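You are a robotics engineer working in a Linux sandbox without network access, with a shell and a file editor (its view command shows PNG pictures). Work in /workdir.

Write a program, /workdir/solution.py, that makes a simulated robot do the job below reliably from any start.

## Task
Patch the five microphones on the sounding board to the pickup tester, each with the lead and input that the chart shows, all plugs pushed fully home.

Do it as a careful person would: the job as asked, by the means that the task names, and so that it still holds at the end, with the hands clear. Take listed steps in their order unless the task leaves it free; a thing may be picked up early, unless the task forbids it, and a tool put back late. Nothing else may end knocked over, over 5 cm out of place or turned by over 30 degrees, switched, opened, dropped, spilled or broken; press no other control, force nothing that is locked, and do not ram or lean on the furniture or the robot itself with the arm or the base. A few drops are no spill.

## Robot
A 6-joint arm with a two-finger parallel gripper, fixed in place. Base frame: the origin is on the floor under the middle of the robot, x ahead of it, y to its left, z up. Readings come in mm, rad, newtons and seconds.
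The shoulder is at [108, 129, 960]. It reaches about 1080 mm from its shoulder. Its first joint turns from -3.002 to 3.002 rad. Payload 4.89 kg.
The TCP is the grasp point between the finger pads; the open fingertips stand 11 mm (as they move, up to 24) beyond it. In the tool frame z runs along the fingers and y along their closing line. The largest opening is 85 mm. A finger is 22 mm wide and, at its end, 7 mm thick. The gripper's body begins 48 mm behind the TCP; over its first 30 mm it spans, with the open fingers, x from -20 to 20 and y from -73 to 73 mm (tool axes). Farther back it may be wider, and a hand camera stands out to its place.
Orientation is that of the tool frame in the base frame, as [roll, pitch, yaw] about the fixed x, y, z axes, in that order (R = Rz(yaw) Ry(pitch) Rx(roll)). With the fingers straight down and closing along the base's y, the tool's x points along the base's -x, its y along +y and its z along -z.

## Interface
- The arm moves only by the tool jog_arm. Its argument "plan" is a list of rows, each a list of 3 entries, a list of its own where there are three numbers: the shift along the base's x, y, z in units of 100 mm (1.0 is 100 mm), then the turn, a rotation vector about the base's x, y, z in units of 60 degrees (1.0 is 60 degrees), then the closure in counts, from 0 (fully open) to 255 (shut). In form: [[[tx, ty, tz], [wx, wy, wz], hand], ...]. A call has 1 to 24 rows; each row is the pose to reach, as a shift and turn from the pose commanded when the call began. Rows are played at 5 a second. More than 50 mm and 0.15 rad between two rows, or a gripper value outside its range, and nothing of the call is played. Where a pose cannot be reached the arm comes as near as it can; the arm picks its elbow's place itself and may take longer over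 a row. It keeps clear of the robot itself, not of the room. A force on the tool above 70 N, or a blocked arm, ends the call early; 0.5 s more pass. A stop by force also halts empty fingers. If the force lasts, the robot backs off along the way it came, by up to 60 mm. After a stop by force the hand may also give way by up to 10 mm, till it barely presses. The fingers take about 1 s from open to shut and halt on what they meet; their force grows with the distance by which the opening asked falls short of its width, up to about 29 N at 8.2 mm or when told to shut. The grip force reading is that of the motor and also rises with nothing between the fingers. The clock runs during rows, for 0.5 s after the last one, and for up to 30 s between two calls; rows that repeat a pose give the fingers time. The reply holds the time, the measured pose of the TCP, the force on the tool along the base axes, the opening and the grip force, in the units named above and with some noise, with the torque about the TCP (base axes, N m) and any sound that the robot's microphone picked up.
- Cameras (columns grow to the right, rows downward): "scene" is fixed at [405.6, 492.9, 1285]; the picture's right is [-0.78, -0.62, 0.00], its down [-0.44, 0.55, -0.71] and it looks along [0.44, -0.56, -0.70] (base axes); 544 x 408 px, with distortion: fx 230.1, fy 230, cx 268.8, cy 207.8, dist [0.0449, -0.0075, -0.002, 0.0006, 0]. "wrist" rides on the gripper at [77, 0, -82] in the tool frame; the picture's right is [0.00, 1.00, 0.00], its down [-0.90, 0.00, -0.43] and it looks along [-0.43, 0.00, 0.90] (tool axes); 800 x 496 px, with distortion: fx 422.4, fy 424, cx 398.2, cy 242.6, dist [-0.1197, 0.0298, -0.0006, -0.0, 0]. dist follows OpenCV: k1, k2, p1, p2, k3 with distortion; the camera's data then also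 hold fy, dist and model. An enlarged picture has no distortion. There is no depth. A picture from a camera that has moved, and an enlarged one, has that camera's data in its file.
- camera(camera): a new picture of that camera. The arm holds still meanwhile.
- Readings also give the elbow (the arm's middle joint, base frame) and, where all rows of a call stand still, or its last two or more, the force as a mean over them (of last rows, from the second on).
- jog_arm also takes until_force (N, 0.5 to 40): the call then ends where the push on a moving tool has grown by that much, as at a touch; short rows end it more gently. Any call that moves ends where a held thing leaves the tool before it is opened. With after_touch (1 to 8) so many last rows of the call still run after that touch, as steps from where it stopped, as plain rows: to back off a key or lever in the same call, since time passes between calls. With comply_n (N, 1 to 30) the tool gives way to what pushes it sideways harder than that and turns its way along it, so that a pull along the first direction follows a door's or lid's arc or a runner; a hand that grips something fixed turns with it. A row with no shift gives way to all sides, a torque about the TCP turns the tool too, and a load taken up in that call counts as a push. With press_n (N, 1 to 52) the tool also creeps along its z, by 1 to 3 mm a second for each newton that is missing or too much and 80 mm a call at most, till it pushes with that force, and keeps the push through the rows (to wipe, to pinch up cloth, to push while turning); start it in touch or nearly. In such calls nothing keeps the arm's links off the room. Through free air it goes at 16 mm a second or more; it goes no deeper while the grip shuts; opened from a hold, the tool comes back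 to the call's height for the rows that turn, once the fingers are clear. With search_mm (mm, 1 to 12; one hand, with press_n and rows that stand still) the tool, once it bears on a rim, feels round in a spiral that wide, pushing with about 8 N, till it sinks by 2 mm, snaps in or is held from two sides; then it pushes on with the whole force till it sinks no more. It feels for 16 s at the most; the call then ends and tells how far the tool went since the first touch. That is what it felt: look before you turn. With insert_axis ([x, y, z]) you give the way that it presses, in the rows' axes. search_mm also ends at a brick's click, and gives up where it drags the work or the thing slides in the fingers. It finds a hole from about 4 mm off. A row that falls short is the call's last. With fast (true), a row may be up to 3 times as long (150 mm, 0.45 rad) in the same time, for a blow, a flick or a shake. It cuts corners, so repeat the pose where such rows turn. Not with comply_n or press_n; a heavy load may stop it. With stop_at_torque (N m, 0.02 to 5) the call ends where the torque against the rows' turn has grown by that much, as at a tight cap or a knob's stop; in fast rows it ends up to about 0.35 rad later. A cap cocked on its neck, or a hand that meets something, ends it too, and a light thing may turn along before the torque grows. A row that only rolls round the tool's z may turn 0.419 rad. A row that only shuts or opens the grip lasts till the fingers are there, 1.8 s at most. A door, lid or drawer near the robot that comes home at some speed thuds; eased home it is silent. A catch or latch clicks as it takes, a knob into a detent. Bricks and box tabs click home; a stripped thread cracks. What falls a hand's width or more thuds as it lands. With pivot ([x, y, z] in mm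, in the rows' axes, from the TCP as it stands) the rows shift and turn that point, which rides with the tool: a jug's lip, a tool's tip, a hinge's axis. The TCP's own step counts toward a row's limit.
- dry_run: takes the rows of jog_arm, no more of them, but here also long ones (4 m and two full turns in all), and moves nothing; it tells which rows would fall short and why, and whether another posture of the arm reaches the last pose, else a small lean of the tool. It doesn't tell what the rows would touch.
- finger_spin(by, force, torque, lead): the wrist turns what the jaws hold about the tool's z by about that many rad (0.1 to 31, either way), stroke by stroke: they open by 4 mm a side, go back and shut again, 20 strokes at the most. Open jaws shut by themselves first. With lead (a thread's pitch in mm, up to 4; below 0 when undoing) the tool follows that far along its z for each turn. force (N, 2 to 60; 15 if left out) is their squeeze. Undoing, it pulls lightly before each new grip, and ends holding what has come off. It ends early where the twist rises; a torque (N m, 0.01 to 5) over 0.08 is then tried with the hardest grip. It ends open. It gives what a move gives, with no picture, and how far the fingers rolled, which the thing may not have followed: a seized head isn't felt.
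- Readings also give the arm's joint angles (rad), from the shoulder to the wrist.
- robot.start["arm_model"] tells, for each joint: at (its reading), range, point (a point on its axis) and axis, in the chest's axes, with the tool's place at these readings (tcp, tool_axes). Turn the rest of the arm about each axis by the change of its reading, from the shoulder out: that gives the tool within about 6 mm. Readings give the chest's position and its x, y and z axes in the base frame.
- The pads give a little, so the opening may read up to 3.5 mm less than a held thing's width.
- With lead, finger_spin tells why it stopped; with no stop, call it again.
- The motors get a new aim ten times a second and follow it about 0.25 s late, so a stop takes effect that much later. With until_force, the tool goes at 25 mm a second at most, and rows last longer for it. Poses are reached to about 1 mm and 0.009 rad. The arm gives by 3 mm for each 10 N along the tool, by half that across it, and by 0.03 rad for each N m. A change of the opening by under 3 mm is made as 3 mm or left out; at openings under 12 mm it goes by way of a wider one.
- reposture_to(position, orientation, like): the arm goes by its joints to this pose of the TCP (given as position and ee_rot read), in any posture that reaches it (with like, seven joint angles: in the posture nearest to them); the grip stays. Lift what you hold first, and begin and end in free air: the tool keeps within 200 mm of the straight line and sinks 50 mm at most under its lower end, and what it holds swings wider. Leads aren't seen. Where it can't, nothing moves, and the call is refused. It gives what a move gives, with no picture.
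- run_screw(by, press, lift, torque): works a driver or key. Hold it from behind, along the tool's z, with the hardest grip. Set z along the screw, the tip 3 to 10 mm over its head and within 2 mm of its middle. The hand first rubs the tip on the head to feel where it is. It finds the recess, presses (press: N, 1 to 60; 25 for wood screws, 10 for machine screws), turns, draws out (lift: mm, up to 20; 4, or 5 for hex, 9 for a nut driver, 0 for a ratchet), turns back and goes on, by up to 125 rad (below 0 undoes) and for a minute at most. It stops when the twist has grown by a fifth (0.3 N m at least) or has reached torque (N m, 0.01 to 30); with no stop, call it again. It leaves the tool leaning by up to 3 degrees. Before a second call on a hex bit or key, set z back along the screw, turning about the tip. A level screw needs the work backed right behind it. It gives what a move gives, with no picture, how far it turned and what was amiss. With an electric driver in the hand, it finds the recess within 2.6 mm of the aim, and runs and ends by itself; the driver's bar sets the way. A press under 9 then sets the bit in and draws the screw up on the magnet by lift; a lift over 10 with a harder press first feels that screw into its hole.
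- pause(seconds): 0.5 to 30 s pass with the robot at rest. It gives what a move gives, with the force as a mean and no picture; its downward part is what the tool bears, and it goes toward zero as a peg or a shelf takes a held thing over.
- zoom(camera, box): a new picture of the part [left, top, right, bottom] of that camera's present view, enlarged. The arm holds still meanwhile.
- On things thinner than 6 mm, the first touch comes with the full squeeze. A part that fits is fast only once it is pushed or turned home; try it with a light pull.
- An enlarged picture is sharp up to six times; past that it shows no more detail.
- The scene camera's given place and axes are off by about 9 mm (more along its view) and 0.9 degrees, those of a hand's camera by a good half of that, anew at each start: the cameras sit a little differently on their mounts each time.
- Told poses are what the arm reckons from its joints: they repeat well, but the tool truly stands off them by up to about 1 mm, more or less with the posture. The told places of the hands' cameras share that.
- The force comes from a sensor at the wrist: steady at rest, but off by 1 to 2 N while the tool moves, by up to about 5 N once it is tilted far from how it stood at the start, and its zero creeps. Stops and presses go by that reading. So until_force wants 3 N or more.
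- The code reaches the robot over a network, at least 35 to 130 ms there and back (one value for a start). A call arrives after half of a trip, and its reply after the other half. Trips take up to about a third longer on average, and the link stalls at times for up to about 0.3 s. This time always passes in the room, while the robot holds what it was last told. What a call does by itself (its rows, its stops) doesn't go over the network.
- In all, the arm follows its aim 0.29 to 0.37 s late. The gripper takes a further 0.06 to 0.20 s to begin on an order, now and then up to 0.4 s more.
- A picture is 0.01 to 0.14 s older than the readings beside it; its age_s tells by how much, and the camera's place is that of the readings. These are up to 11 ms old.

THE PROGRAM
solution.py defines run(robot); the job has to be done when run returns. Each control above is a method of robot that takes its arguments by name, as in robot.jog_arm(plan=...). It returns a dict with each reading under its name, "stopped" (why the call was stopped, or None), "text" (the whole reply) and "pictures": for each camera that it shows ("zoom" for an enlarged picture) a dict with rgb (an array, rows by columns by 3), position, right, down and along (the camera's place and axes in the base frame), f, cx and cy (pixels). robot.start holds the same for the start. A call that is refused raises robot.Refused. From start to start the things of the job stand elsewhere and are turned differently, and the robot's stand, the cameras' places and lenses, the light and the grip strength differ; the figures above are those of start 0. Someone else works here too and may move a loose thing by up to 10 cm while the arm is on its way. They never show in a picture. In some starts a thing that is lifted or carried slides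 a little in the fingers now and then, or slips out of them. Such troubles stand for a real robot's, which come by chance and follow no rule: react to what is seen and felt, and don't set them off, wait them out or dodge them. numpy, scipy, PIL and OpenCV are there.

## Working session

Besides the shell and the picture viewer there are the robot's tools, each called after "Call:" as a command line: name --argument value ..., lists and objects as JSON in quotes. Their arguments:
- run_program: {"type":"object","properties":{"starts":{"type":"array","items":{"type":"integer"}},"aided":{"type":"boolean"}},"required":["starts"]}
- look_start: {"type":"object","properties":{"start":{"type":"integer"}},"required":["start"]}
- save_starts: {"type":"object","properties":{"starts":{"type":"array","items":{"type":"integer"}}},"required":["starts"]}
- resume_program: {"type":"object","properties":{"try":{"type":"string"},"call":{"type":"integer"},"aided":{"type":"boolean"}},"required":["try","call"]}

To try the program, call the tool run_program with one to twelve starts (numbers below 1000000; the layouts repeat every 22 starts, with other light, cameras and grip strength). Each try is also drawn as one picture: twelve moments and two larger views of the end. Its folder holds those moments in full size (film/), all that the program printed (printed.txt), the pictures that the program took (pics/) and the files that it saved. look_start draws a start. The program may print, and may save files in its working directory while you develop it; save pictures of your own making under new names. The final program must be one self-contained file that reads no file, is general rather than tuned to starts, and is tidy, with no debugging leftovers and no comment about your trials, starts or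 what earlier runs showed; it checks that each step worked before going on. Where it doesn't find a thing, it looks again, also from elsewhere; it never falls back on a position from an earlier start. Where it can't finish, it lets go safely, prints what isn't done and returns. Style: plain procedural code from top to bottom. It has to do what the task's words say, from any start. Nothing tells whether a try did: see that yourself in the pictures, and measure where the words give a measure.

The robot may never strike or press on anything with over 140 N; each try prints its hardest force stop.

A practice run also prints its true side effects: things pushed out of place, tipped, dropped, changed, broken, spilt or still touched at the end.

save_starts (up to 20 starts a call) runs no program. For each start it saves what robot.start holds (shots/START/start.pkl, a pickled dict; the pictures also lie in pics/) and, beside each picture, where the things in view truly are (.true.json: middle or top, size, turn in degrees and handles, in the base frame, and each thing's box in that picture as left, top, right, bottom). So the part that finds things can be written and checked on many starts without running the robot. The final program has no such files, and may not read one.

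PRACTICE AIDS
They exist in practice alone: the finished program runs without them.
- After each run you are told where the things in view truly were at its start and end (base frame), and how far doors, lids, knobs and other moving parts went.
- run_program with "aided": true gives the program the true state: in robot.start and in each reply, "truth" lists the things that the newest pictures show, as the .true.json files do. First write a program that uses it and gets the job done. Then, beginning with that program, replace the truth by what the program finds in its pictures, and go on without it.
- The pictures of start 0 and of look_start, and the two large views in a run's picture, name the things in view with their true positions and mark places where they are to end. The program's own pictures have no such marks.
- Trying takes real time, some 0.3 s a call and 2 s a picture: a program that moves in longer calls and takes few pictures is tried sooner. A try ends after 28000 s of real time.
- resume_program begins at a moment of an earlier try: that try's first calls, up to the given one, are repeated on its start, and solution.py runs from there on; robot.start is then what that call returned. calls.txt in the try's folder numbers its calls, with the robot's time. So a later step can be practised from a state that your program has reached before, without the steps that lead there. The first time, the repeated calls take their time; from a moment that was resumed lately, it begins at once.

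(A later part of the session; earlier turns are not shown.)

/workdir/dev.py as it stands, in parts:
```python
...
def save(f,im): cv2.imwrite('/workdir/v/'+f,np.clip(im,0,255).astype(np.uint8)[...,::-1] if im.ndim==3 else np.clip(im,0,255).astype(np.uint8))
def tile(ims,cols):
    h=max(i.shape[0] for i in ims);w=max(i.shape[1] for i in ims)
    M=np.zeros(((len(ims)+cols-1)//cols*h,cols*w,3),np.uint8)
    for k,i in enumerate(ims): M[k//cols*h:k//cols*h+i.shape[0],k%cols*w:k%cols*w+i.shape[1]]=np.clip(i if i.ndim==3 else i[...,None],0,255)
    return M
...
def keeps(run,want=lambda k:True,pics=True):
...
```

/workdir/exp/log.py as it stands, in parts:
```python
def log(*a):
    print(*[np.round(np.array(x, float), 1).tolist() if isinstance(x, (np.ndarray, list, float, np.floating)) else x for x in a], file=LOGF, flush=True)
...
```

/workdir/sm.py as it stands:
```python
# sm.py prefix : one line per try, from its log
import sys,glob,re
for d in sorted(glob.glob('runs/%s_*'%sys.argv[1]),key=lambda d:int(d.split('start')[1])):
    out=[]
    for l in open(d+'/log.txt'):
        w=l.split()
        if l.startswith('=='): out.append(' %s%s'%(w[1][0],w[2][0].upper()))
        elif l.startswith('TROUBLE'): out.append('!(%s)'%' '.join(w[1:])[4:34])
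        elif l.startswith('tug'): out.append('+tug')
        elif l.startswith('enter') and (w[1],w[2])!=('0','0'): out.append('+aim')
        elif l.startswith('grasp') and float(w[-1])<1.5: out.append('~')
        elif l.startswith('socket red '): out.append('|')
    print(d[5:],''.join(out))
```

Call:
run_program --starts '[119,122,132,133,135,136,137,138,142,146,148,151]'

```text
start 119: the program ran to its end; ended at 4690 s after 2437 calls; force stops 0; side effects: none; picture: runs/027_start119/film.png
truly, at the start (base frame, mm): red patch lead middle [620.0, 428.0, 743.0]; red jack plug middle [451.0, 262.0, 747.0], turned -50.0 degrees; red jack plug middle [790.0, 592.0, 747.0], turned -49.0 degrees; white patch lead middle [716.0, 395.0, 743.0]; white jack plug middle [551.0, 225.0, 747.0], turned -49.0 degrees; white jack plug middle [883.0, 563.0, 747.0], turned -48.0 degrees; green patch lead middle [564.0, 524.0, 743.0]; green jack plug middle [385.0, 369.0, 747.0], turned -54.0 degrees; green jack plug middle [744.0, 677.0, 747.0], turned -53.0 degrees; yellow patch lead middle [671.0, 410.0, 743.0]; yellow jack plug middle [501.0, 245.0, 747.0], turned -50.0 degrees; yellow jack plug middle [842.0, 573.0, 747.0], turned -50.0 degrees; blue patch lead middle [593.0, 460.0, 743.0]; blue jack plug middle [427.0, 292.0, 747.0], turned -49.0 degrees; blue jack plug middle [761.0, 627.0, 747.0], turned -49.0 degrees; patch chart middle [350.0, 721.0, 873.0], turned 52.0 degrees
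truly, at the end (base frame, mm): red patch lead middle [543.0, 419.0, 762.0]; red jack plug middle [364.0, 374.0, 786.0], turned 66.0 degrees; red jack plug middle [591.0, 597.0, 786.0], turned 43.0 degrees; white patch lead middle [559.0, 404.0, 762.0]; white jack plug middle [395.0, 405.0, 786.0], turned 66.0 degrees; white jack plug middle [560.0, 571.0, 786.0], turned 45.0 degrees; green patch lead middle [606.0, 505.0, 770.0]; green jack plug middle [426.0, 437.0, 786.0], turned 46.0 degrees; green jack plug middle [673.0, 684.0, 786.0], turned -134.0 degrees; yellow patch lead middle [619.0, 462.0, 763.0]; yellow jack plug middle [457.0, 468.0, 786.0], turned 47.0 degrees; yellow jack plug middle [617.0, 627.0, 786.0], turned 45.0 degrees; blue patch lead middle [592.0, 546.0, 770.0]; blue jack plug middle [488.0, 499.0, 786.0], turned -135.0 degrees; blue jack plug middle [645.0, 656.0, 786.0], turned -133.0 degrees; patch chart middle [350.0, 721.0, 873.0], turned 52.0 degrees
stands 3.4 mm out of the tester
the red plug stands 3.6 mm out of the tester
the red plug stands 3.4 mm out of the tester
the red plug stands 3.4 mm out of the tester
the red plug stands 3.6 mm out of the tester
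the red plug stands 3.4 mm out of the tester
the red plug stands 3.3 mm out of the tester
the red plug stands 3.5 mm out of the tester
the red plug stands 3.5 mm out of the tester
the red plug stands 3.2 mm out of the tester
the red plug stands 3.3 mm out of the tester
the red plug stands 3.5 mm out of the tester
the red plug stands 3.6 mm out of the tester
the red plug stands 3.5 mm out of the tester
the red plug stands 3.5 mm out of the tester
the red plug stands 3.6 mm out of the tester
the red plug stands 3.5 mm out of the tester
the red plug stands 3.4 mm out of the tester
the red plug stands 3.6 mm out of the tester
the red plug stands 3.6 mm out of the tester
the red plug stands 3.6 mm out of the tester
the red plug stands 3.5 mm out of the tester
the red plug stands 3.5 mm out of the tester
the red plug stands 3.4 mm out of the tester
the red plug stands 3.2 mm out of the tester
the red plug stands 3.6 mm out of the tester
the red plug stands 3.6 mm out of the tester
the red plug stands 3.5 mm out of the tester
the red plug stands 3.4 mm out of the tester
the red plug stands 3.4 mm out of the tester
the red plug stands 3.6 mm out of the tester
the red plug stands 3.4 mm out of the tester
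the red plug stands 3.4 mm out of the tester
the red plug stands 3.6 mm out of the tester
the red plug stands 3.4 mm out of the tester
the red plug stands 3.6 mm out of the tester
the red plug stands 3.5 mm out of the tester
the red plug stands 3.5 mm out of the tester
the red plug stands 3.5 mm out of the tester
the red plug stands 3.6 mm out of the tester
the red plug stands 3.4 mm out of the tester
the red plug stands 3.6 mm out of the tester
the red plug stands 3.5 mm out of the tester
the red plug stands 3.7 mm out of the tester
the red plug stands 3.6 mm out of the tester
the red plug stands 3.7 mm out of the tester
the red plug stands 3.8 mm out of the tester
the red plug stands 3.7 mm out of the tester
the red plug stands 3.8 mm out of the tester
the red plug stands 3.5 mm out of the tester
the red plug stands 3.7 mm out of the tester
the red plug stands 3.6 mm out of the tester
the red plug stands 3.6 mm out of the tester
the red plug stands 3.4 mm out of the tester
the red plug stands 3.4 mm out of the tester
not done: the last check of the plugs

start 122: the program ran to its end; ended at 706 s after 343 calls; force stops 0; side effects: none; picture: runs/027_start122/film.png
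truly, at the start (base frame, mm): red patch lead middle [775.0, 382.0, 743.0]; red jack plug middle [609.0, 214.0, 747.0], turned -49.0 degrees; red jack plug middle [942.0, 549.0, 747.0], turned -49.0 degrees; white patch lead middle [773.0, 271.0, 743.0]; white jack plug middle [608.0, 102.0, 747.0], turned -49.0 degrees; white jack plug middle [940.0, 439.0, 747.0], turned -48.0 degrees; green patch lead middle [684.0, 438.0, 743.0]; green jack plug middle [534.0, 255.0, 747.0], turned -44.0 degrees; green jack plug middle [836.0, 619.0, 747.0], turned -43.0 degrees; yellow patch lead middle [728.0, 286.0, 743.0]; yellow jack plug middle [559.0, 120.0, 747.0], turned -50.0 degrees; yellow jack plug middle [899.0, 449.0, 747.0], turned -50.0 degrees; blue patch lead middle [685.0, 348.0, 743.0]; blue jack plug middle [522.0, 177.0, 747.0], turned -48.0 degrees; blue jack plug middle [849.0, 518.0, 747.0], turned -48.0 degrees
truly, at the end (base frame, mm): red patch lead middle [647.0, 315.0, 761.0]; red jack plug middle [470.0, 268.0, 786.0], turned 47.0 degrees; red jack plug middle [695.0, 493.0, 786.0], turned 44.0 degrees; white patch lead middle [667.0, 300.0, 763.0]; white jack plug middle [501.0, 299.0, 786.0], turned 55.0 degrees; white jack plug middle [666.0, 465.0, 786.0], turned -129.0 degrees; green patch lead middle [712.0, 398.0, 772.0]; green jack plug middle [532.0, 331.0, 786.0], turned 79.0 degrees; green jack plug middle [779.0, 578.0, 786.0], turned 44.0 degrees; yellow patch lead middle [727.0, 358.0, 763.0]; yellow jack plug middle [563.0, 362.0, 786.0], turned 52.0 degrees; yellow jack plug middle [723.0, 522.0, 786.0], turned -118.0 degrees; blue patch lead middle [757.0, 388.0, 762.0]; blue jack plug middle [594.0, 393.0, 786.0], turned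 45.0 degrees; blue jack plug middle [751.0, 550.0, 786.0], turned -135.0 degrees; patch chart middle [485.0, 593.0, 873.0], turned 49.0 degrees
sockets seen in 7 pictures, misfit 0.09 mm
green lead is in the board
green lead is in the tester
blue lead is in the tester
blue lead is in the board
red lead is in the board
trying again: the arm was stopped: stopped in row 2: the force on the tool changed by as much as was asked; the commanded pose now lies on the row's line, as far along as the tool got
red lead is in the tester
yellow lead is in the tester
yellow lead is in the board
white lead is in the board
trying again: the arm was stopped: stopped in row 13: the held thing left the tool; the commanded pose is now the measured one
the white plug stands 14.0 mm out of the tester
white lead is in the tester
all five microphones are patched

start 132: the program ran to its end; ended at 695 s after 319 calls; force stops 0; side effects: none; picture: runs/027_start132/film.png
truly, at the start (base frame, mm): red patch lead middle [667.0, 339.0, 743.0]; red jack plug middle [500.0, 171.0, 747.0], turned -49.0 degrees; red jack plug middle [835.0, 505.0, 747.0], turned -49.0 degrees; white patch lead middle [699.0, 254.0, 743.0]; white jack plug middle [539.0, 80.0, 747.0], turned -47.0 degrees; white jack plug middle [860.0, 427.0, 747.0], turned -47.0 degrees; green patch lead middle [562.0, 383.0, 743.0]; green jack plug middle [388.0, 222.0, 747.0], turned -52.0 degrees; green jack plug middle [736.0, 542.0, 747.0], turned -51.0 degrees; yellow patch lead middle [745.0, 358.0, 743.0]; yellow jack plug middle [585.0, 183.0, 747.0], turned -47.0 degrees; yellow jack plug middle [905.0, 532.0, 747.0], turned -46.0 degrees; blue patch lead middle [633.0, 357.0, 743.0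]; blue jack plug middle [462.0, 194.0, 747.0], turned -51.0 degrees; blue jack plug middle [805.0, 519.0, 747.0], turned -50.0 degrees; patch chart middle [387.0, 581.0, 873.0], turned 64.0 degrees
truly, at the end (base frame, mm): red patch lead middle [580.0, 314.0, 766.0]; red jack plug middle [399.0, 268.0, 786.0], turned -176.0 degrees; red jack plug middle [624.0, 493.0, 786.0], turned 45.0 degrees; white patch lead middle [595.0, 299.0, 763.0]; white jack plug middle [430.0, 299.0, 786.0], turned 126.0 degrees; white jack plug middle [596.0, 465.0, 786.0], turned 46.0 degrees; green patch lead middle [641.0, 400.0, 769.0]; green jack plug middle [462.0, 330.0, 786.0], turned 47.0 degrees; green jack plug middle [709.0, 578.0, 786.0], turned -131.0 degrees; yellow patch lead middle [655.0, 357.0, 764.0]; yellow jack plug middle [493.0, 362.0, 786.0], turned 46.0 degrees; yellow jack plug middle [652.0, 521.0, 786.0], turned 45.0 degrees; blue patch lead middle [686.0, 387.0, 762.0]; blue jack plug middle [524.0, 393.0, 786.0], turned 46.0 degrees; blue jack plug middle [681.0, 550.0, 786.0], turned 44.0 degrees; piezo ring middle [855.0, 680.0, 747.0], turned 45.0 degrees
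sockets seen in 7 pictures, misfit 0.10 mm
green lead is in the tester
green lead is in the board
blue lead is in the tester
blue lead is in the board
red lead is in the board
red lead is in the tester
yellow lead is in the board
yellow lead is in the tester
white lead is in the board
white lead is in the tester
all five microphones are patched

start 133: the program ran to its end; ended at 800 s after 365 calls; force stops 0; side effects: none; picture: runs/027_start133/film.png
truly, at the start (base frame, mm): red patch lead middle [699.0, 366.0, 743.0]; red jack plug middle [532.0, 199.0, 747.0], turned -49.0 degrees; red jack plug middle [867.0, 533.0, 747.0], turned -49.0 degrees; white patch lead middle [736.0, 277.0, 743.0]; white jack plug middle [571.0, 107.0, 747.0], turned -49.0 degrees; white jack plug middle [902.0, 445.0, 747.0], turned -48.0 degrees; green patch lead middle [597.0, 412.0, 743.0]; green jack plug middle [428.0, 247.0, 747.0], turned -50.0 degrees; green jack plug middle [767.0, 576.0, 747.0], turned -50.0 degrees; yellow patch lead middle [704.0, 315.0, 743.0]; yellow jack plug middle [531.0, 154.0, 747.0], turned -51.0 degrees; yellow jack plug middle [878.0, 475.0, 747.0], turned -51.0 degrees; blue patch lead middle [667.0, 398.0, 743.0]; blue jack plug middle [504.0, 226.0, 747.0], turned -48.0 degrees; blue jack plug middle [831.0, 568.0, 747.0], turned -48.0 degrees; patch chart middle [372.0, 630.0, 873.0], turned 51.0 degrees
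truly, at the end (base frame, mm): red patch lead middle [617.0, 353.0, 764.0]; red jack plug middle [435.0, 304.0, 786.0], turned 82.0 degrees; red jack plug middle [659.0, 529.0, 786.0], turned 44.0 degrees; white patch lead middle [626.0, 331.0, 771.0]; white jack plug middle [466.0, 335.0, 786.0], turned -129.0 degrees; white jack plug middle [631.0, 500.0, 786.0], turned 45.0 degrees; green patch lead middle [675.0, 437.0, 768.0]; green jack plug middle [497.0, 366.0, 786.0], turned 47.0 degrees; green jack plug middle [744.0, 613.0, 786.0], turned -135.0 degrees; yellow patch lead middle [691.0, 393.0, 762.0]; yellow jack plug middle [528.0, 397.0, 786.0], turned 46.0 degrees; yellow jack plug middle [688.0, 557.0, 786.0], turned 34.0 degrees; blue patch lead middle [696.0, 422.0, 763.0]; blue jack plug middle [559.0, 428.0, 786.0], turned 45.0 degrees; blue jack plug middle [716.0, 585.0, 786.0], turned 39.0 degrees; piezo ring middle [890.0, 715.0, 747.0], turned 45.0 degrees
sockets seen in 7 pictures, misfit 0.11 mm
green lead is in the tester
green lead is in the board
blue lead is in the tester
blue lead is in the board
red lead is in the board
red lead is in the tester
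yellow lead is in the tester
yellow lead is in the board
white lead is in the board
white lead is in the tester
all five microphones are patched

start 135: the program ran to its end; ended at 966 s after 449 calls; force stops 0; side effects: none; picture: runs/027_start135/film.png
truly, at the start (base frame, mm): red patch lead middle [605.0, 353.0, 743.0]; red jack plug middle [439.0, 185.0, 747.0], turned -49.0 degrees; white patch lead middle [710.0, 345.0, 743.0]; white jack plug middle [538.0, 182.0, 747.0], turned -51.0 degrees; white jack plug middle [882.0, 507.0, 747.0], turned -50.0 degrees; green patch lead middle [576.0, 461.0, 743.0]; green jack plug middle [409.0, 293.0, 747.0], turned -49.0 degrees; yellow patch lead middle [655.0, 347.0, 743.0]; yellow jack plug middle [486.0, 181.0, 747.0], turned -50.0 degrees; yellow jack plug middle [825.0, 512.0, 747.0], turned -49.0 degrees; blue patch lead middle [584.0, 390.0, 743.0]; blue jack plug middle [418.0, 222.0, 747.0], turned -49.0 degrees; blue jack plug middle [752.0, 557.0, 747.0], turned -49.0 degrees; patch chart middle [366.0, 671.0, 873.0], turned 42.0 degrees
truly, at the end (base frame, mm): red patch lead middle [537.0, 376.0, 775.0]; red jack plug middle [364.0, 304.0, 786.0], turned 46.0 degrees; red jack plug middle [589.0, 528.0, 786.0], turned 45.0 degrees; white patch lead middle [564.0, 340.0, 763.0]; white jack plug middle [395.0, 335.0, 786.0], turned 77.0 degrees; white jack plug middle [561.0, 500.0, 786.0], turned 45.0 degrees; green patch lead middle [600.0, 437.0, 769.0]; green jack plug middle [426.0, 366.0, 786.0], turned 46.0 degrees; green jack plug middle [673.0, 613.0, 786.0], turned 40.0 degrees; yellow patch lead middle [623.0, 405.0, 763.0]; yellow jack plug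 middle [457.0, 397.0, 786.0], turned -135.0 degrees; yellow jack plug middle [617.0, 557.0, 786.0], turned 45.0 degrees; blue patch lead middle [616.0, 437.0, 781.0]; blue jack plug middle [488.0, 428.0, 786.0], turned 46.0 degrees; blue jack plug middle [645.0, 585.0, 786.0], turned 41.0 degrees; piezo ring middle [820.0, 715.0, 747.0], turned 45.0 degrees
sockets seen in 7 pictures, misfit 0.09 mm
green lead is in the tester
green lead is in the board
blue lead is in the tester
blue lead is in the board
red lead is in the tester
red lead is in the board
yellow lead is in the tester
trying again: the fingers did not get the plug
trying again: the fingers did not get the plug
trying again: the fingers did not get the plug
trying again: the fingers did not get the cord
trying again: the fingers did not get the plug
trying again: the fingers did not get the plug
trying again: the fingers did not get the plug
yellow lead is in the board
white lead is in the board
white lead is in the tester
all five microphones are patched

start 136: the program ran to its end; ended at 688 s after 343 calls; force stops 0; side effects: none; picture: runs/027_start136/film.png
truly, at the start (base frame, mm): red patch lead middle [603.0, 419.0, 743.0]; red jack plug middle [433.0, 254.0, 747.0], turned -50.0 degrees; white patch lead middle [708.0, 405.0, 743.0]; white jack plug middle [540.0, 239.0, 747.0], turned -50.0 degrees; green patch lead middle [530.0, 507.0, 743.0]; green jack plug middle [362.0, 342.0, 747.0], turned -50.0 degrees; yellow patch lead middle [668.0, 418.0, 743.0]; yellow jack plug middle [503.0, 248.0, 747.0], turned -49.0 degrees; blue patch lead middle [567.0, 460.0, 743.0]; blue jack plug middle [399.0, 294.0, 747.0], turned -50.0 degrees; patch chart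 middle [384.0, 726.0, 873.0], turned 47.0 degrees
truly, at the end (base frame, mm): red patch lead middle [543.0, 425.0, 761.0]; red jack plug middle [364.0, 374.0, 786.0], turned 79.0 degrees; red jack plug middle [589.0, 599.0, 786.0], turned 45.0 degrees; white patch lead middle [561.0, 406.0, 764.0]; white jack plug middle [395.0, 406.0, 786.0], turned 120.0 degrees; white jack plug middle [561.0, 571.0, 786.0], turned 50.0 degrees; green patch lead middle [603.0, 506.0, 769.0]; green jack plug middle [426.0, 437.0, 786.0], turned -135.0 degrees; green jack plug middle [673.0, 684.0, 786.0], turned -135.0 degrees; yellow patch lead middle [617.0, 462.0, 762.0]; yellow jack plug middle [457.0, 468.0, 786.0], turned -136.0 degrees; yellow jack plug middle [617.0, 628.0, 786.0], turned 49.0 degrees; blue patch lead middle [617.0, 488.0, 766.0]; blue jack plug middle [488.0, 499.0, 786.0], turned 46.0 degrees; blue jack plug middle [645.0, 656.0, 786.0], turned 12.0 degrees; piezo ring middle [820.0, 786.0, 747.0], turned 45.0 degrees
sockets seen in 7 pictures, misfit 0.13 mm
green lead is in the board
green lead is in the tester
the blue plug stands 11.8 mm out of the tester
blue lead is in the tester
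blue lead is in the board
red lead is in the board
red lead is in the tester
yellow lead is in the board
yellow lead is in the tester
white lead is in the board
white lead is in the tester
all five microphones are patched

start 137: the program ran to its end; ended at 660 s after 312 calls; force stops 0; side effects: none; picture: runs/027_start137/film.png
truly, at the start (base frame, mm): red patch lead middle [649.0, 397.0, 743.0]; red jack plug middle [481.0, 230.0, 747.0], turned -50.0 degrees; red jack plug middle [818.0, 562.0, 747.0], turned -49.0 degrees; white patch lead middle [728.0, 353.0, 743.0]; white jack plug middle [556.0, 191.0, 747.0], turned -51.0 degrees; white jack plug middle [901.0, 514.0, 747.0], turned -51.0 degrees; green patch lead middle [587.0, 470.0, 743.0]; green jack plug middle [416.0, 307.0, 747.0], turned -51.0 degrees; green jack plug middle [759.0, 632.0, 747.0], turned -50.0 degrees; yellow patch lead middle [687.0, 392.0, 743.0]; yellow jack plug middle [521.0, 225.0, 747.0], turned -49.0 degrees; yellow jack plug middle [855.0, 559.0, 747.0], turned -49.0 degrees; blue patch lead middle [631.0, 441.0, 743.0]; blue jack plug middle [459.0, 278.0, 747.0], turned -51.0 degrees; blue jack plug middle [804.0, 602.0, 747.0], turned -51.0 degrees
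truly, at the end (base frame, mm): red patch lead middle [578.0, 389.0, 762.0]; red jack plug middle [399.0, 339.0, 786.0], turned 67.0 degrees; red jack plug middle [624.0, 564.0, 786.0], turned 45.0 degrees; white patch lead middle [596.0, 370.0, 765.0]; white jack plug middle [430.0, 370.0, 786.0], turned 68.0 degrees; white jack plug middle [596.0, 536.0, 786.0], turned 46.0 degrees; green patch lead middle [640.0, 472.0, 767.0]; green jack plug middle [461.0, 401.0, 786.0], turned 46.0 degrees; green jack plug middle [709.0, 649.0, 786.0], turned -135.0 degrees; yellow patch lead middle [656.0, 428.0, 764.0]; yellow jack plug middle [492.0, 432.0, 786.0], turned 45.0 degrees; yellow jack plug middle [652.0, 592.0, 786.0], turned 45.0 degrees; blue patch lead middle [651.0, 452.0, 766.0]; blue jack plug middle [524.0, 464.0, 786.0], turned 46.0 degrees; blue jack plug middle [680.0, 621.0, 786.0], turned 37.0 degrees; piezo ring middle [855.0, 750.0, 747.0], turned 45.0 degrees
sockets seen in 7 pictures, misfit 0.12 mm
green lead is in the tester
green lead is in the board
blue lead is in the tester
blue lead is in the board
red lead is in the board
red lead is in the tester
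yellow lead is in the tester
yellow lead is in the board
white lead is in the board
white lead is in the tester
all five microphones are patched

start 138: the program ran to its end; ended at 600 s after 291 calls; force stops 0; side effects: none; picture: runs/027_start138/film.png
truly, at the start (base frame, mm): red patch lead middle [592.0, 412.0, 743.0]; red jack plug middle [425.0, 244.0, 747.0], turned -49.0 degrees; red jack plug middle [760.0, 578.0, 747.0], turned -49.0 degrees; white patch lead middle [698.0, 400.0, 743.0]; white jack plug middle [537.0, 226.0, 747.0], turned -47.0 degrees; white jack plug middle [860.0, 572.0, 747.0], turned -47.0 degrees; green patch lead middle [583.0, 519.0, 743.0]; green jack plug middle [405.0, 363.0, 747.0], turned -53.0 degrees; green jack plug middle [761.0, 674.0, 747.0], turned -53.0 degrees; yellow patch lead middle [656.0, 416.0, 743.0]; yellow jack plug middle [494.0, 244.0, 747.0], turned -48.0 degrees; yellow jack plug middle [820.0, 587.0, 747.0], turned -47.0 degrees; blue patch lead middle [548.0, 424.0, 743.0]; blue jack plug middle [384.0, 253.0, 747.0], turned -48.0 degrees; blue jack plug middle [712.0, 594.0, 747.0], turned -48.0 degrees
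truly, at the end (base frame, mm): red patch lead middle [507.0, 389.0, 761.0]; red jack plug middle [328.0, 339.0, 786.0], turned -171.0 degrees; red jack plug middle [553.0, 564.0, 786.0], turned 45.0 degrees; white patch lead middle [525.0, 370.0, 764.0]; white jack plug middle [359.0, 370.0, 786.0], turned -151.0 degrees; white jack plug middle [525.0, 536.0, 786.0], turned 46.0 degrees; green patch lead middle [568.0, 469.0, 769.0]; green jack plug middle [391.0, 401.0, 786.0], turned -137.0 degrees; green jack plug middle [638.0, 649.0, 786.0], turned 45.0 degrees; yellow patch lead middle [584.0, 428.0, 762.0]; yellow jack plug middle [422.0, 432.0, 786.0], turned -141.0 degrees; yellow jack plug middle [581.0, 592.0, 786.0], turned -137.0 degrees; blue patch lead middle [580.0, 453.0, 765.0]; blue jack plug middle [453.0, 464.0, 786.0], turned 45.0 degrees; blue jack plug middle [610.0, 621.0, 786.0], turned 39.0 degrees; patch chart middle [342.0, 669.0, 873.0], turned 64.0 degrees
sockets seen in 7 pictures, misfit 0.10 mm
blue lead is in the tester
blue lead is in the board
green lead is in the board
green lead is in the tester
red lead is in the board
red lead is in the tester
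yellow lead is in the board
yellow lead is in the tester
white lead is in the board
white lead is in the tester
all five microphones are patched

start 142: the program ran to its end; ended at 743 s after 373 calls; force stops 0; side effects: none; picture: runs/027_start142/film.png
truly, at the start (base frame, mm): red patch lead middle [577.0, 312.0, 743.0]; red jack plug middle [410.0, 145.0, 747.0], turned -49.0 degrees; red jack plug middle [745.0, 479.0, 747.0], turned -49.0 degrees; white patch lead middle [636.0, 276.0, 743.0]; white jack plug middle [470.0, 108.0, 747.0], turned -49.0 degrees; white jack plug middle [804.0, 442.0, 747.0], turned -49.0 degrees; green patch lead middle [539.0, 414.0, 743.0]; green jack plug middle [385.0, 235.0, 747.0], turned -45.0 degrees; green jack plug middle [695.0, 593.0, 747.0], turned -45.0 degrees; yellow patch lead middle [610.0, 302.0, 743.0]; yellow jack plug middle [444.0, 134.0, 747.0], turned -49.0 degrees; yellow jack plug middle [778.0, 468.0, 747.0], turned -49.0 degrees; blue patch lead middle [552.0, 351.0, 743.0]; blue jack plug middle [389.0, 180.0, 747.0], turned -48.0 degrees; blue jack plug middle [716.0, 521.0, 747.0], turned -48.0 degrees
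truly, at the end (base frame, mm): red patch lead middle [507.0, 318.0, 762.0]; red jack plug middle [329.0, 268.0, 786.0], turned -136.0 degrees; red jack plug middle [553.0, 493.0, 786.0], turned 42.0 degrees; white patch lead middle [525.0, 299.0, 764.0]; white jack plug middle [360.0, 299.0, 786.0], turned 110.0 degrees; white jack plug middle [525.0, 465.0, 786.0], turned 44.0 degrees; green patch lead middle [568.0, 398.0, 768.0]; green jack plug middle [391.0, 331.0, 786.0], turned 47.0 degrees; green jack plug middle [638.0, 578.0, 786.0], turned 44.0 degrees; yellow patch lead middle [585.0, 358.0, 762.0]; yellow jack plug middle [422.0, 362.0, 786.0], turned 47.0 degrees; yellow jack plug middle [582.0, 521.0, 786.0], turned 40.0 degrees; blue patch lead middle [581.0, 382.0, 766.0]; blue jack plug middle [453.0, 393.0, 786.0], turned 45.0 degrees; blue jack plug middle [610.0, 550.0, 786.0], turned 34.0 degrees; piezo ring middle [784.0, 680.0, 747.0], turned 45.0 degrees
sockets seen in 6 pictures, misfit 0.06 mm
trying again: the fingers did not get the plug
trying again: the plug has not stayed in its socket
trying again: the plug does not show where it was
green lead is in the board
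trying again: the fingers did not get the plug
green lead is in the tester
blue lead is in the tester
blue lead is in the board
red lead is in the board
red lead is in the tester
yellow lead is in the tester
yellow lead is in the board
white lead is in the board
white lead is in the tester
all five microphones are patched

start 146: the program ran to its end; ended at 684 s after 324 calls; force stops 0; side effects: none; picture: runs/027_start146/film.png
truly, at the start (base frame, mm): red patch lead middle [654.0, 466.0, 743.0]; red jack plug middle [489.0, 296.0, 747.0], turned -49.0 degrees; white patch lead middle [659.0, 352.0, 743.0]; white jack plug middle [500.0, 177.0, 747.0], turned -47.0 degrees; white jack plug middle [820.0, 526.0, 747.0], turned -46.0 degrees; green patch lead middle [613.0, 537.0, 744.0]; green jack plug middle [451.0, 365.0, 747.0], turned -44.0 degrees; yellow patch lead middle [673.0, 433.0, 743.0]; yellow jack plug middle [508.0, 263.0, 747.0], turned -48.0 degrees; blue patch lead middle [605.0, 541.0, 743.0]; blue jack plug middle [430.0, 394.0, 747.0], turned -36.0 degrees
truly, at the end (base frame, mm): red patch lead middle [542.0, 424.0, 761.0]; red jack plug middle [364.0, 374.0, 786.0], turned -147.0 degrees; red jack plug middle [589.0, 599.0, 786.0], turned 45.0 degrees; white patch lead middle [561.0, 406.0, 763.0]; white jack plug middle [395.0, 406.0, 786.0], turned -159.0 degrees; white jack plug middle [560.0, 571.0, 786.0], turned 45.0 degrees; green patch lead middle [604.0, 506.0, 770.0]; green jack plug middle [426.0, 437.0, 786.0], turned -133.0 degrees; green jack plug middle [673.0, 684.0, 786.0], turned 45.0 degrees; yellow patch lead middle [619.0, 463.0, 763.0]; yellow jack plug middle [457.0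, 468.0, 786.0], turned -150.0 degrees; yellow jack plug middle [617.0, 628.0, 786.0], turned 45.0 degrees; blue patch lead middle [616.0, 488.0, 768.0]; blue jack plug middle [488.0, 499.0, 786.0], turned -151.0 degrees; blue jack plug middle [645.0, 656.0, 786.0], turned 45.0 degrees; patch chart middle [430.0, 750.0, 873.0], turned 43.0 degrees
sockets seen in 7 pictures, misfit 0.12 mm
green lead is in the board
green lead is in the tester
trying again: the plug does not lie straight in the fingers
blue lead is in the board
blue lead is in the tester
red lead is in the board
red lead is in the tester
yellow lead is in the board
yellow lead is in the tester
white lead is in the board
white lead is in the tester
all five microphones are patched

start 148: the program ran to its end; ended at 726 s after 355 calls; force stops 0; side effects: none; picture: runs/027_start148/film.png
truly, at the start (base frame, mm): red patch lead middle [619.0, 363.0, 743.0]; red jack plug middle [453.0, 196.0, 747.0], turned -49.0 degrees; red jack plug middle [787.0, 530.0, 747.0], turned -49.0 degrees; white patch lead middle [693.0, 313.0, 743.0]; white jack plug middle [532.0, 140.0, 747.0], turned -47.0 degrees; white jack plug middle [856.0, 484.0, 747.0], turned -47.0 degrees; green patch lead middle [572.0, 436.0, 743.0]; green jack plug middle [410.0, 267.0, 747.0], turned 126.0 degrees; green jack plug middle [730.0, 609.0, 747.0], turned -49.0 degrees; yellow patch lead middle [638.0, 323.0, 743.0]; yellow jack plug middle [478.0, 149.0, 747.0], turned -47.0 degrees; yellow jack plug middle [799.0, 496.0, 747.0], turned -46.0 degrees; blue patch lead middle [605.0, 442.0, 745.0]; blue jack plug middle [403.0, 323.0, 747.0], turned -53.0 degrees; blue jack plug middle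 [764.0, 604.0, 747.0], turned 153.0 degrees; patch chart middle [335.0, 559.0, 873.0], turned 45.0 degrees
truly, at the end (base frame, mm): red patch lead middle [543.0, 348.0, 767.0]; red jack plug middle [364.0, 304.0, 786.0], turned 51.0 degrees; red jack plug middle [589.0, 528.0, 786.0], turned 45.0 degrees; white patch lead middle [560.0, 334.0, 763.0]; white jack plug middle [395.0, 335.0, 786.0], turned 40.0 degrees; white jack plug middle [560.0, 500.0, 786.0], turned 44.0 degrees; green patch lead middle [605.0, 434.0, 772.0]; green jack plug middle [426.0, 366.0, 786.0], turned 73.0 degrees; green jack plug middle [673.0, 613.0, 786.0], turned 45.0 degrees; yellow patch lead middle [621.0, 393.0, 763.0]; yellow jack plug middle [457.0, 397.0, 786.0], turned 45.0 degrees; yellow jack plug middle [617.0, 557.0, 786.0], turned 44.0 degrees; blue patch lead middle [650.0, 427.0, 759.0]; blue jack plug middle [488.0, 428.0, 786.0], turned -136.0 degrees; blue jack plug middle [645.0, 585.0, 786.0], turned -135.0 degrees; piezo ring middle [820.0, 715.0, 747.0], turned 45.0 degrees
sockets seen in 7 pictures, misfit 0.05 mm
blue lead is in the tester
blue lead is in the board
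green lead is in the board
green lead is in the tester
red lead is in the board
red lead is in the tester
yellow lead is in the tester
yellow lead is in the board
white lead is in the board
white lead is in the tester
all five microphones are patched

start 151: the program ran to its end; ended at 621 s after 305 calls; force stops 0; side effects: none; picture: runs/027_start151/film.png
truly, at the start (base frame, mm): red patch lead middle [670.0, 410.0, 743.0]; red jack plug middle [502.0, 243.0, 747.0], turned -49.0 degrees; red jack plug middle [838.0, 577.0, 747.0], turned -49.0 degrees; white patch lead middle [688.0, 328.0, 743.0]; white jack plug middle [520.0, 161.0, 747.0], turned -50.0 degrees; white jack plug middle [857.0, 494.0, 747.0], turned -49.0 degrees; green patch lead middle [592.0, 469.0, 743.0]; green jack plug middle [417.0, 310.0, 747.0], turned -52.0 degrees; green jack plug middle [769.0, 627.0, 747.0], turned -52.0 degrees; yellow patch lead middle [698.0, 387.0, 743.0]; yellow jack plug middle [528.0, 222.0, 747.0], turned -50.0 degrees; yellow jack plug middle [869.0, 550.0, 747.0], turned -50.0 degrees; blue patch lead middle [612.0, 422.0, 743.0]; blue jack plug middle [439.0, 262.0, 747.0], turned -52.0 degrees; blue jack plug middle [787.0, 581.0, 747.0], turned -51.0 degrees; patch chart middle [345.0, 602.0, 873.0], turned 56.0 degrees
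truly, at the end (base frame, mm): red patch lead middle [579.0, 389.0, 762.0]; red jack plug middle [399.0, 339.0, 786.0], turned 51.0 degrees; red jack plug middle [624.0, 564.0, 786.0], turned 45.0 degrees; white patch lead middle [596.0, 370.0, 764.0]; white jack plug middle [430.0, 370.0, 786.0], turned 72.0 degrees; white jack plug middle [596.0, 536.0, 786.0], turned 46.0 degrees; green patch lead middle [640.0, 471.0, 769.0]; green jack plug middle [462.0, 402.0, 786.0], turned 47.0 degrees; green jack plug middle [709.0, 649.0, 786.0], turned -134.0 degrees; yellow patch lead middle [653.0, 426.0, 762.0]; yellow jack plug middle [492.0, 433.0, 786.0], turned 154.0 degrees; yellow jack plug middle [652.0, 592.0, 786.0], turned 44.0 degrees; blue patch lead middle [651.0, 452.0, 767.0]; blue jack plug middle [524.0, 464.0, 786.0], turned 45.0 degrees; blue jack plug middle [680.0, 621.0, 786.0], turned 39.0 degrees; piezo ring middle [855.0, 750.0, 747.0], turned 45.0 degrees
sockets seen in 7 pictures, misfit 0.13 mm
green lead is in the tester
trying again: the fingers did not get the plug
green lead is in the board
blue lead is in the tester
blue lead is in the board
red lead is in the board
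red lead is in the tester
yellow lead is in the board
yellow lead is in the tester
white lead is in the board
white lead is in the tester
all five microphones are patched
```

```bash
cd /workdir; python3 sm.py 027 | cut -c1-330; grep -n -A42 '== red tester' runs/027_start119/log.txt | grep -v 'socket \(white\|yellow\|green\|blue\)' | cut -c1-120 | head -60; python3 - <<'EOF'
import re,glob,numpy as np,collections
T=collections.defaultdict(list)
for f in sorted(glob.glob('runs/02[1267]*/log.txt')+glob.glob('runs/016*/log.txt')):
    cur=None;P=[]
    for l in list(open(f))+['x']:
        w=l.split()
        if l.startswith('  push'): P.append((float(w[1]),float(w[2]),'snap' in l)); continue
        if P and cur and first:
            pre=[p[1] for p in P if 24<p[0]<28.5]
            T[cur].append((f[5:-8].replace('_start',':'),max(pre,default=-1),any(p[2] for p in P))); first=False
        P=[]
        if l.startswith('=='): cur=(w[1],w[2]); first=False
        if l.startswith('enter'): first=True
        if l.startswith('socket'): first=False
for k,v in sorted(T.items()): print(k,len(v),np.percentile([x[1] for x in v],[10,50,90,100]),[x[:2] for x in v if not x[2] and x[1]>20])
EOF
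```

```text
027_start119  gT gB~ bT bB bB+tug bB wB wT rB rT yB yT||||||||||||||||||||||||||||||||||||||||||||||||||||||||||||||||||||||||||||||||||||||||||||||||||||||||||||||||||||||||||||||||||||||||||||||||||||||||||||||||||||||||||||||||||||||||||||||||||||||||||||||||||||||||
027_start122  gB gT| bT bB rB rT!(arm was stopped: stopped in ro) rT yT yB wB wT!(arm was stopped: stopped in ro) wT|||
027_start132  gT gB+aim+aim bT bB rB rT rT+tug rT yB yT wB wT||
027_start133  gT gB bT bB bB+tug bB rB rT yT yB wB+aim+aim+aim wT wT+tug wT wT+tug wT||
027_start135  gT gB bT bB rB rT rB|| rB+tug rB yT yB!(fingers did not get the plug) yB!(fingers did not get the plug) yB!(fingers did not get the plug) yB+tug!(fingers did not get the cord) yB!(fingers did not get the plug) yB!(fingers did not get the plug) yB!(fingers did not get the plug) yB+tug yB wB wT||
027_start136  gT gB~ gT gT+tug gT bT| bB rB rT yB yT yT+tug yT wB wT||
027_start137  gT gB bT bB bB+tug bB rB rT yT yB wB wT||
027_start138  bT bB gB gT rB rT yB yT wB wT||
027_start142  gT!(fingers did not get the plug) gT|!(plug has not stayed in its soc) gT!(plug does not show where it wa) gB gT!(fingers did not get the plug) gT bT bB rB rT yT yB yB+tug yB wB wT||
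027_start146  gB gT bB!(plug does not lie straight in ) bT bB bT~ rB rT yB yT wB wT||
027_start148  bT| bB|| bB+tug bB gT gB gT gT+tug gT rB rT yT yB wB wT||
027_start151  gT gB!(fingers did not get the plug) gB bT bB rB rT yB yT wB wT||
100:== red tester 0 504.0
101-grasp (0, 0, 10, 52) 20.0 3.5
102-down -0.1 [0.3, -0.5, 0.9]
103-width 13.6
104-held [-0.1, -0.2, -0.6, -0.8] [4.7, 9.9, 9.1, 6.4] tip [0.4, 0.0, -0.7] misfit 0.2
105-enter 0 0 5.8 1.4
106-  push 16.5 4.6 
107-  push 21.1 21.3 
108-  push 27.2 16.5 
109-  push 27.3 23.3 
110-  push 29.4 24.3 
111-hides {}
112-seen y(246,-209) y(-205,-199)
113-== yellow board 0 560.7
114-grasp (0, 10, 0, 49) 50.0 3.7
115-down 0.4 [0.5, -0.8, 0.8]
116-width 13.6
117-held [0.3, 0.2, -0.2, -0.3] [4.7, 11.7, 10.5, 9.2] tip [-0.3, -0.0, -0.0] misfit 0.1
118-enter 0 0 5.5 1.7
119-  push 17.4 4.2 
120-  push 20.4 25.3 
121-  push 30.7 10.2 snap
122-  push 31.3 15.4 
123-  push 31.1 23.5 
124-hides {}
125-seen y(283,-167)
126-== yellow tester 0 618.1
127-grasp (0, 20, 0, 46) 50.0 2.3
128-down -0.1 [0.4, -0.4, 0.3]
129-width 13.9
130-held [-0.2, -0.1, -0.3, -0.4] [2.5, 9.7, 12.1, 9.6] tip [0.4, 0.0, -0.5] misfit 0.1
131-enter 0 0 6.0 3.0
132-  push 16.1 5.7 
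133-  push 19.7 23.0 
134-  push 27.8 15.1 
135-  push 31.2 14.8 snap
136-  push 31.2 20.8 
137-socket red board -0.2 [-11.8, -10.2, -10.2, -10.4] [-0.0, 11.1, 9.9, 7.7] 1.0
142-socket red tester 4.8 [-6.0, -5.2, -5.2, -5.5] [0.7, 10.8, 10.0, 8.1] 1.0
('blue', 'board') 32 [-0.05  9.8  11.88 13.4 ] []
('blue', 'tester') 29 [-1.    9.1  10.86 14.4 ] []
('green', 'board') 31 [ 8.5  9.5 11.7 17. ] []
('green', 'tester') 31 [-1.  -1.   9.8 11.6] []
('red', 'board') 32 [ 8.61  9.5  12.5  13.5 ] []
('red', 'tester') 31 [-1.   9.2 10.6 23.3] [('027:119', 23.3)]
('white', 'board') 31 [ 8.5  9.8 13.5 16.6] []
('white', 'tester') 30 [-1.    9.1  11.16 14.3 ] []
('yellow', 'board') 30 [-1.    9.25 10.85 15.5 ] []
('yellow', 'tester') 31 [-1.   8.4 12.  15.1] []
```

```bash
cd /workdir && sed -n 143,215p runs/027_start119/log.txt | grep -v 'socket \(white\|yellow\|green\|blue\)\|red board' | cut -c1-120 | tr '\n' ';'; echo; grep -A8 '^enter' runs/027_start119/log.txt | grep 'push\|enter' | cut -c1-30 | sed 's/enter/\nenter/' | tr -d '\n' | sed 's/enter/\n/g; s/  push//g'; grep -A8 '^enter' runs/027_start138/log.txt | grep 'push\|enter' | cut -c1-30 | sed 's/enter/\nenter/' | tr -d '\n' | sed 's/enter/\n/g; s/  push//g'; cat runs/027_start119/calls.txt | sed -n 1,3p; python3 - <<'EOF'
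from dev import *
K=keeps('runs/027_start119',lambda k:k['tag']=='sockets' and k['name']=='tester' and k['now']['time']<800)
save('a.png',cv2.resize(K[0]['view']['rgb'],None,fx=1,fy=1))
EOF
```

```text
down -0.1 [0.7, -1.8, 1.6];width 13.9;  push 25.9 11.0 ;  push 26.3 19.0 ;  push 26.8 26.4 ;  push 27.0 32.4 ;  push 27.5 35.8 ;  push 30.2 38.4 ;socket red tester 3.4 [-6.2, -6.6, -6.6, -6.9] [0.7, 10.7, 10.1, 7.8] 1.0;down 0.7 [0.2, -1.3, 1.1];width 13.6;  push 26.3 9.9 ;  push 26.7 19.2 ;  push 26.8 25.0 ;  push 26.8 31.0 ;  push 28.1 34.4 ;  push 30.3 36.1 ;socket red tester 3.4 [-6.1, -6.6, -6.6, -7.0] [0.7, 10.9, 10.8, 7.9] 1.0;down 0.2 [0.8, -1.2, 1.0];width 13.6;  push 26.7 9.9 ;  push 26.5 16.0 ;  push 26.7 23.6 ;  push 26.8 29.3 ;  push 27.8 34.9 ;  push 29.9 36.7 ;socket red tester 3.6 [-6.0, -6.4, -6.4, -6.7] [0.6, 11.2, 10.0, 8.0] 1.0;down -0.6 [0.0, -1.4, 1.0];width 13.6;  push 26.0 10.0 ;  push 26.3 19.9 ;  push 26.4 27.4 ;  push 26.7 33.5 ;  push 28.6 37.4 ;socket red tester 3.3 [-6.2, -6.6, -6.7, -7.0] [0.8, 10.7, 10.3, 8.0] 1.0;

 0 0 5.3 2.1 16.6 3.9  20.4 19.2  31.2 19.0 snap
 0 0 5.9 2.2 16.9 4.9  26.5 11.7  29.6 12.0 snap 30.9 15.6  30.9 23.2 
 0 0 5.7 0.3 16.5 4.4  19.7 21.3  28.2 12.7  31.3 12.9 snap 31.2 19.4 
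 0 0 6.5 1.8 16.9 3.7  27.6 9.8  30.2 9.6 snap 31.1 14.1  31.2 20.7 
 0 0 5.3 1.1 17.0 3.6  26.6 10.1  30.2 9.8 snap 30.7 18.3 
 0 0 5.7 1.5 16.1 4.2  20.2 24.0  29.0 12.0  31.0 16.3 snap
 0 0 5.5 1.1 16.8 4.7  25.5 12.6  30.7 11.7 snap 30.7 22.3 
 0 0 5.8 1.4 16.5 4.6  21.1 21.3  27.2 16.5  27.3 23.3  29.4 24.3 
 0 0 5.5 1.7 17.4 4.2  20.4 25.3  30.7 10.2 snap 31.3 15.4  31.1 23.5 
 0 0 6.0 3.0 16.1 5.7  19.7 23.0  27.8 15.1  31.2 14.8 snap 31.2 20.8 
 0 0 5.9 0.3 17.3 2.2  26.1 9.0  29.7 8.8 snap 31.1 13.9  31.1 20.4 
 0 0 6.1 0.4 17.9 3.3  27.3 8.7  29.7 8.8 snap 31.4 13.8  31.4 20.5 
 0 0 6.2 -0.1 17.5 3.3  27.5 8.9  30.1 9.1 snap 31.0 15.4  31.1 24.5 
 0 0 6.1 1.1 17.5 2.5  26.2 8.1  29.8 9.0 snap 31.1 11.9  31.2 20.0 
 0 0 6.1 -0.1 17.2 2.5  27.0 8.6  30.2 8.7 snap 30.6 14.6  30.6 25.0 
 0 0 5.8 0.5 16.7 3.0  20.7 22.8  30.1 9.0 snap 30.7 15.4  30.7 22.8 
 0 0 6.3 0.6 17.5 3.0  27.1 9.8  30.3 9.0 snap 31.0 14.3  31.1 23.2 
 0 0 5.8 0.8 16.8 2.8  20.3 23.6  20.8 29.8  31.0 16.5 snap
 0 0 6.0 -0.4 17.4 2.9  27.1 8.7  30.3 9.0 snap 30.6 15.3  30.6 24.2 
 0 0 6.3 -0.8 17.6 2.9  26.9 8.6  30.1 8.8 snap 30.4 15.9  30.5 23.0 1 1.1 s jog_arm
2 4.4 s jog_arm
3 6.6 s jog_arm
```

View /workdir/v/a.png

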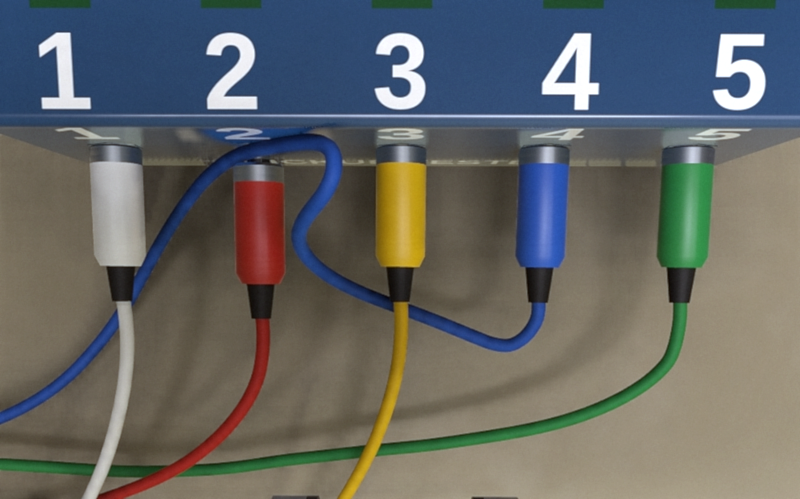

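```bash
cd /workdir && cat > t32.py <<'EOF'
from dev import *
import sys
ims=[]
for a in sys.argv[1:]:
    run,t0,t1=a.split(':')
    for k in keeps('runs/'+run,lambda k:k['tag'] in('held','patch','sockets') and float(t0)<=k['now']['time']<=float(t1) and (k['tag']!='patch' or k['patch'][2]!=230)):
        im=k['view']['rgb']; s=min(380/im.shape[1],330/im.shape[0]); im=np.ascontiguousarray(cv2.resize(im,None,fx=s,fy=s,interpolation=cv2.INTER_AREA))
        cv2.putText(im,'%s t%d'%(run[4:],k['now']['time']),(3,20),0,0.5,(255,0,255),1); ims.append(im)
save('a.png',tile(ims,4))
EOF
python3 t32.py 027_start119:504:545 025_start125:502:600
```

```text
(no output)
```

View /workdir/v/a.png

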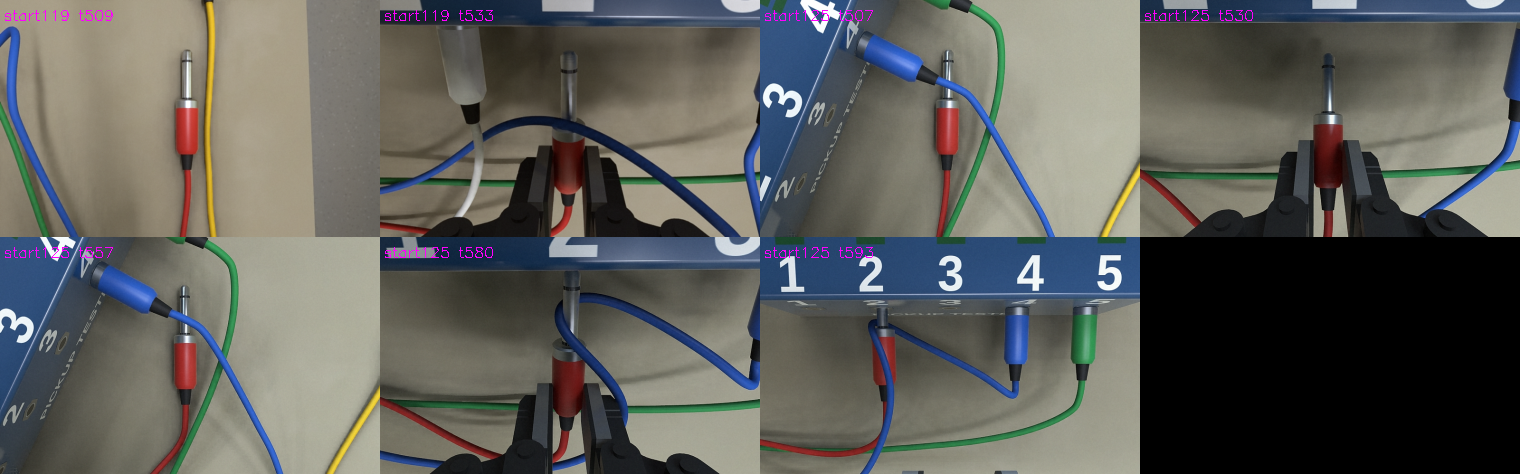

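```bash
cd /workdir && python3 - <<'EOF'
import glob
n=m=0
for f in sorted(glob.glob('runs/02[1267]*/log.txt')+glob.glob('runs/016*/log.txt')):
    P=[];prev=''
    for l in list(open(f))+['x']:
        if l.startswith('  push'): P.append(l[7:].strip()); continue
        if P and prev.startswith('enter'):
            n+=1
            if not any('snap' in p for p in P): print(f[5:-8],prev.strip(),P)
        P=[];prev=l
print(n)
EOF
for s in 132 133; do grep -B4 -A5 'enter 0 3.5' runs/027_start$s/log.txt | cut -c1-110; done; grep -v '^socket\|^hides' runs/027_start142/log.txt | head -42 | cut -c1-130
```

```text
027_start119 enter 0 0 5.8 1.4 ['16.5 4.6', '21.1 21.3', '27.2 16.5', '27.3 23.3', '29.4 24.3']
027_start142 enter 0 0 5.9 1.0 ['17.9 1.0', '29.8 0.7', '32.9 0.8']
308
width 13.6
held [2.0, 0.8, -0.0, -1.2] [3.6, 6.2, 7.0, 6.7] tip [-1.4, -0.0, -1.4] misfit 2.0
enter 0 0 1.7 12.4
held [0.0, 0.4, 0.2, -0.0] [4.1, 5.0, 7.8, 6.6] tip [0.5, -0.0, -1.5] misfit 0.3
enter 0 3.5 0.4 17.0
held [-0.0, 0.1, 0.0, -0.0] [4.0, 5.2, 7.9, 6.4] tip [0.2, -0.0, -0.5] misfit 0.2
enter 0 -3.5 2.4 11.0
  push 14.5 10.5 
  push 24.3 17.0 
  push 29.7 17.0 
width 13.6
held [-0.0, -1.1, -0.5, -0.4] [3.1, 4.0, 12.6, 13.3] tip [-0.8, 0.0, 2.3] misfit 1.7
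enter 0 0 1.6 13.9
held [-0.1, -0.7, 0.1, 0.3] [3.0, 2.6, 12.5, 13.3] tip [-0.4, 0.0, 1.4] misfit 1.3
enter 0 3.5 -0.3 14.6
held [-0.0, 1.4, 0.0, -0.0] [3.0, 2.0, 12.2, 13.4] tip [0.9, -0.0, -2.5] misfit 2.7
enter 0 -3.5 1.3 11.5
held [0.0, -0.8, -0.1, 0.1] [3.2, 2.4, 12.2, 13.6] tip [-0.8, 0.0, 2.1] misfit 1.5
enter 3 0 5.3 2.1
  push 16.8 4.6 
gains [100.0, 106.5, 118.3]
seen w(-227,-220) b(-230,-113) g(-194,-70) y(-226,-183) r(-242,-152) y(224,-184) b(219,-103) w(227,-221) r(209,-153) g(253,-40)
== green tester 0 44.5
grasp (8, 0, -10, 49) 23.6 3.2
down 6.3 [0.8, -1.2, -0.5]
down 6.0 [0.9, -0.7, -1.0]
width 9.6
TROUBLE the fingers did not get the plug
seen b(-231,-112) w(-224,-220) y(224,-184) y(-225,-183) g(-194,-73) r(-241,-152) b(219,-103) r(208,-152) w(227,-221) g(254,-39)
== green tester 1 73.4
grasp (0, 5, -10, 46) 20.0 2.6
down 6.0 [-0.6, -0.9, -0.4]
down 5.8 [-0.3, -1.3, 0.3]
width 12.0
held [-1.2, -1.2, -1.3, -1.2] [4.4, 5.6, 9.5, 8.4] tip [1.1, -0.0, 0.3] misfit 0.2
enter 0 0 5.9 1.0
  push 17.9 1.0 
  push 29.8 0.7 
  push 32.9 0.8 
TROUBLE the plug has not stayed in its socket
seen b(-231,-112) w(-224,-220) g(226,-29) y(224,-184) w(224,-221) y(-226,-183) r(-242,-152) g(-164,-80) r(208,-152) b(217,-103)
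== green tester 2 124.7
TROUBLE the plug does not show where it was
seen b(-232,-113) y(224,-184) w(224,-221) w(-224,-220) g(226,-30) y(-225,-183) r(-243,-152) g(-163,-80) r(207,-152) b(217,-103)
== green board 0 133.0
grasp (0, 10, 0, 49) 30.0 3.7
down -0.0 [-0.9, -0.3, -0.3]
width 14.0
held [-0.2, -0.3, -0.6, -0.6] [4.0, 12.5, 8.2, 6.8] tip [0.1, -0.0, 0.4] misfit 0.3
enter 0 0 5.5 0.1
  push 17.1 3.4 
  push 26.3 9.5 
  push 30.3 10.8 snap
  push 30.3 19.3 
seen b(-231,-113) w(-225,-221) w(228,-220) y(224,-184) r(-242,-152) g(191,-33) y(-225,-183) b(219,-104) r(208,-152)
== green tester 0 184.5
grasp (16, 15, 0, 52) 27.2 3.0
down 0.4 [0.1, -1.4, -0.6]
width 17.2
TROUBLE the fingers did not get the plug
seen w(-227,-221) b(-232,-113) g(191,-42) y(-225,-183) w(224,-221) y(224,-184) r(-241,-153) b(219,-105) r(208,-153)
== green tester 1 209.1
```

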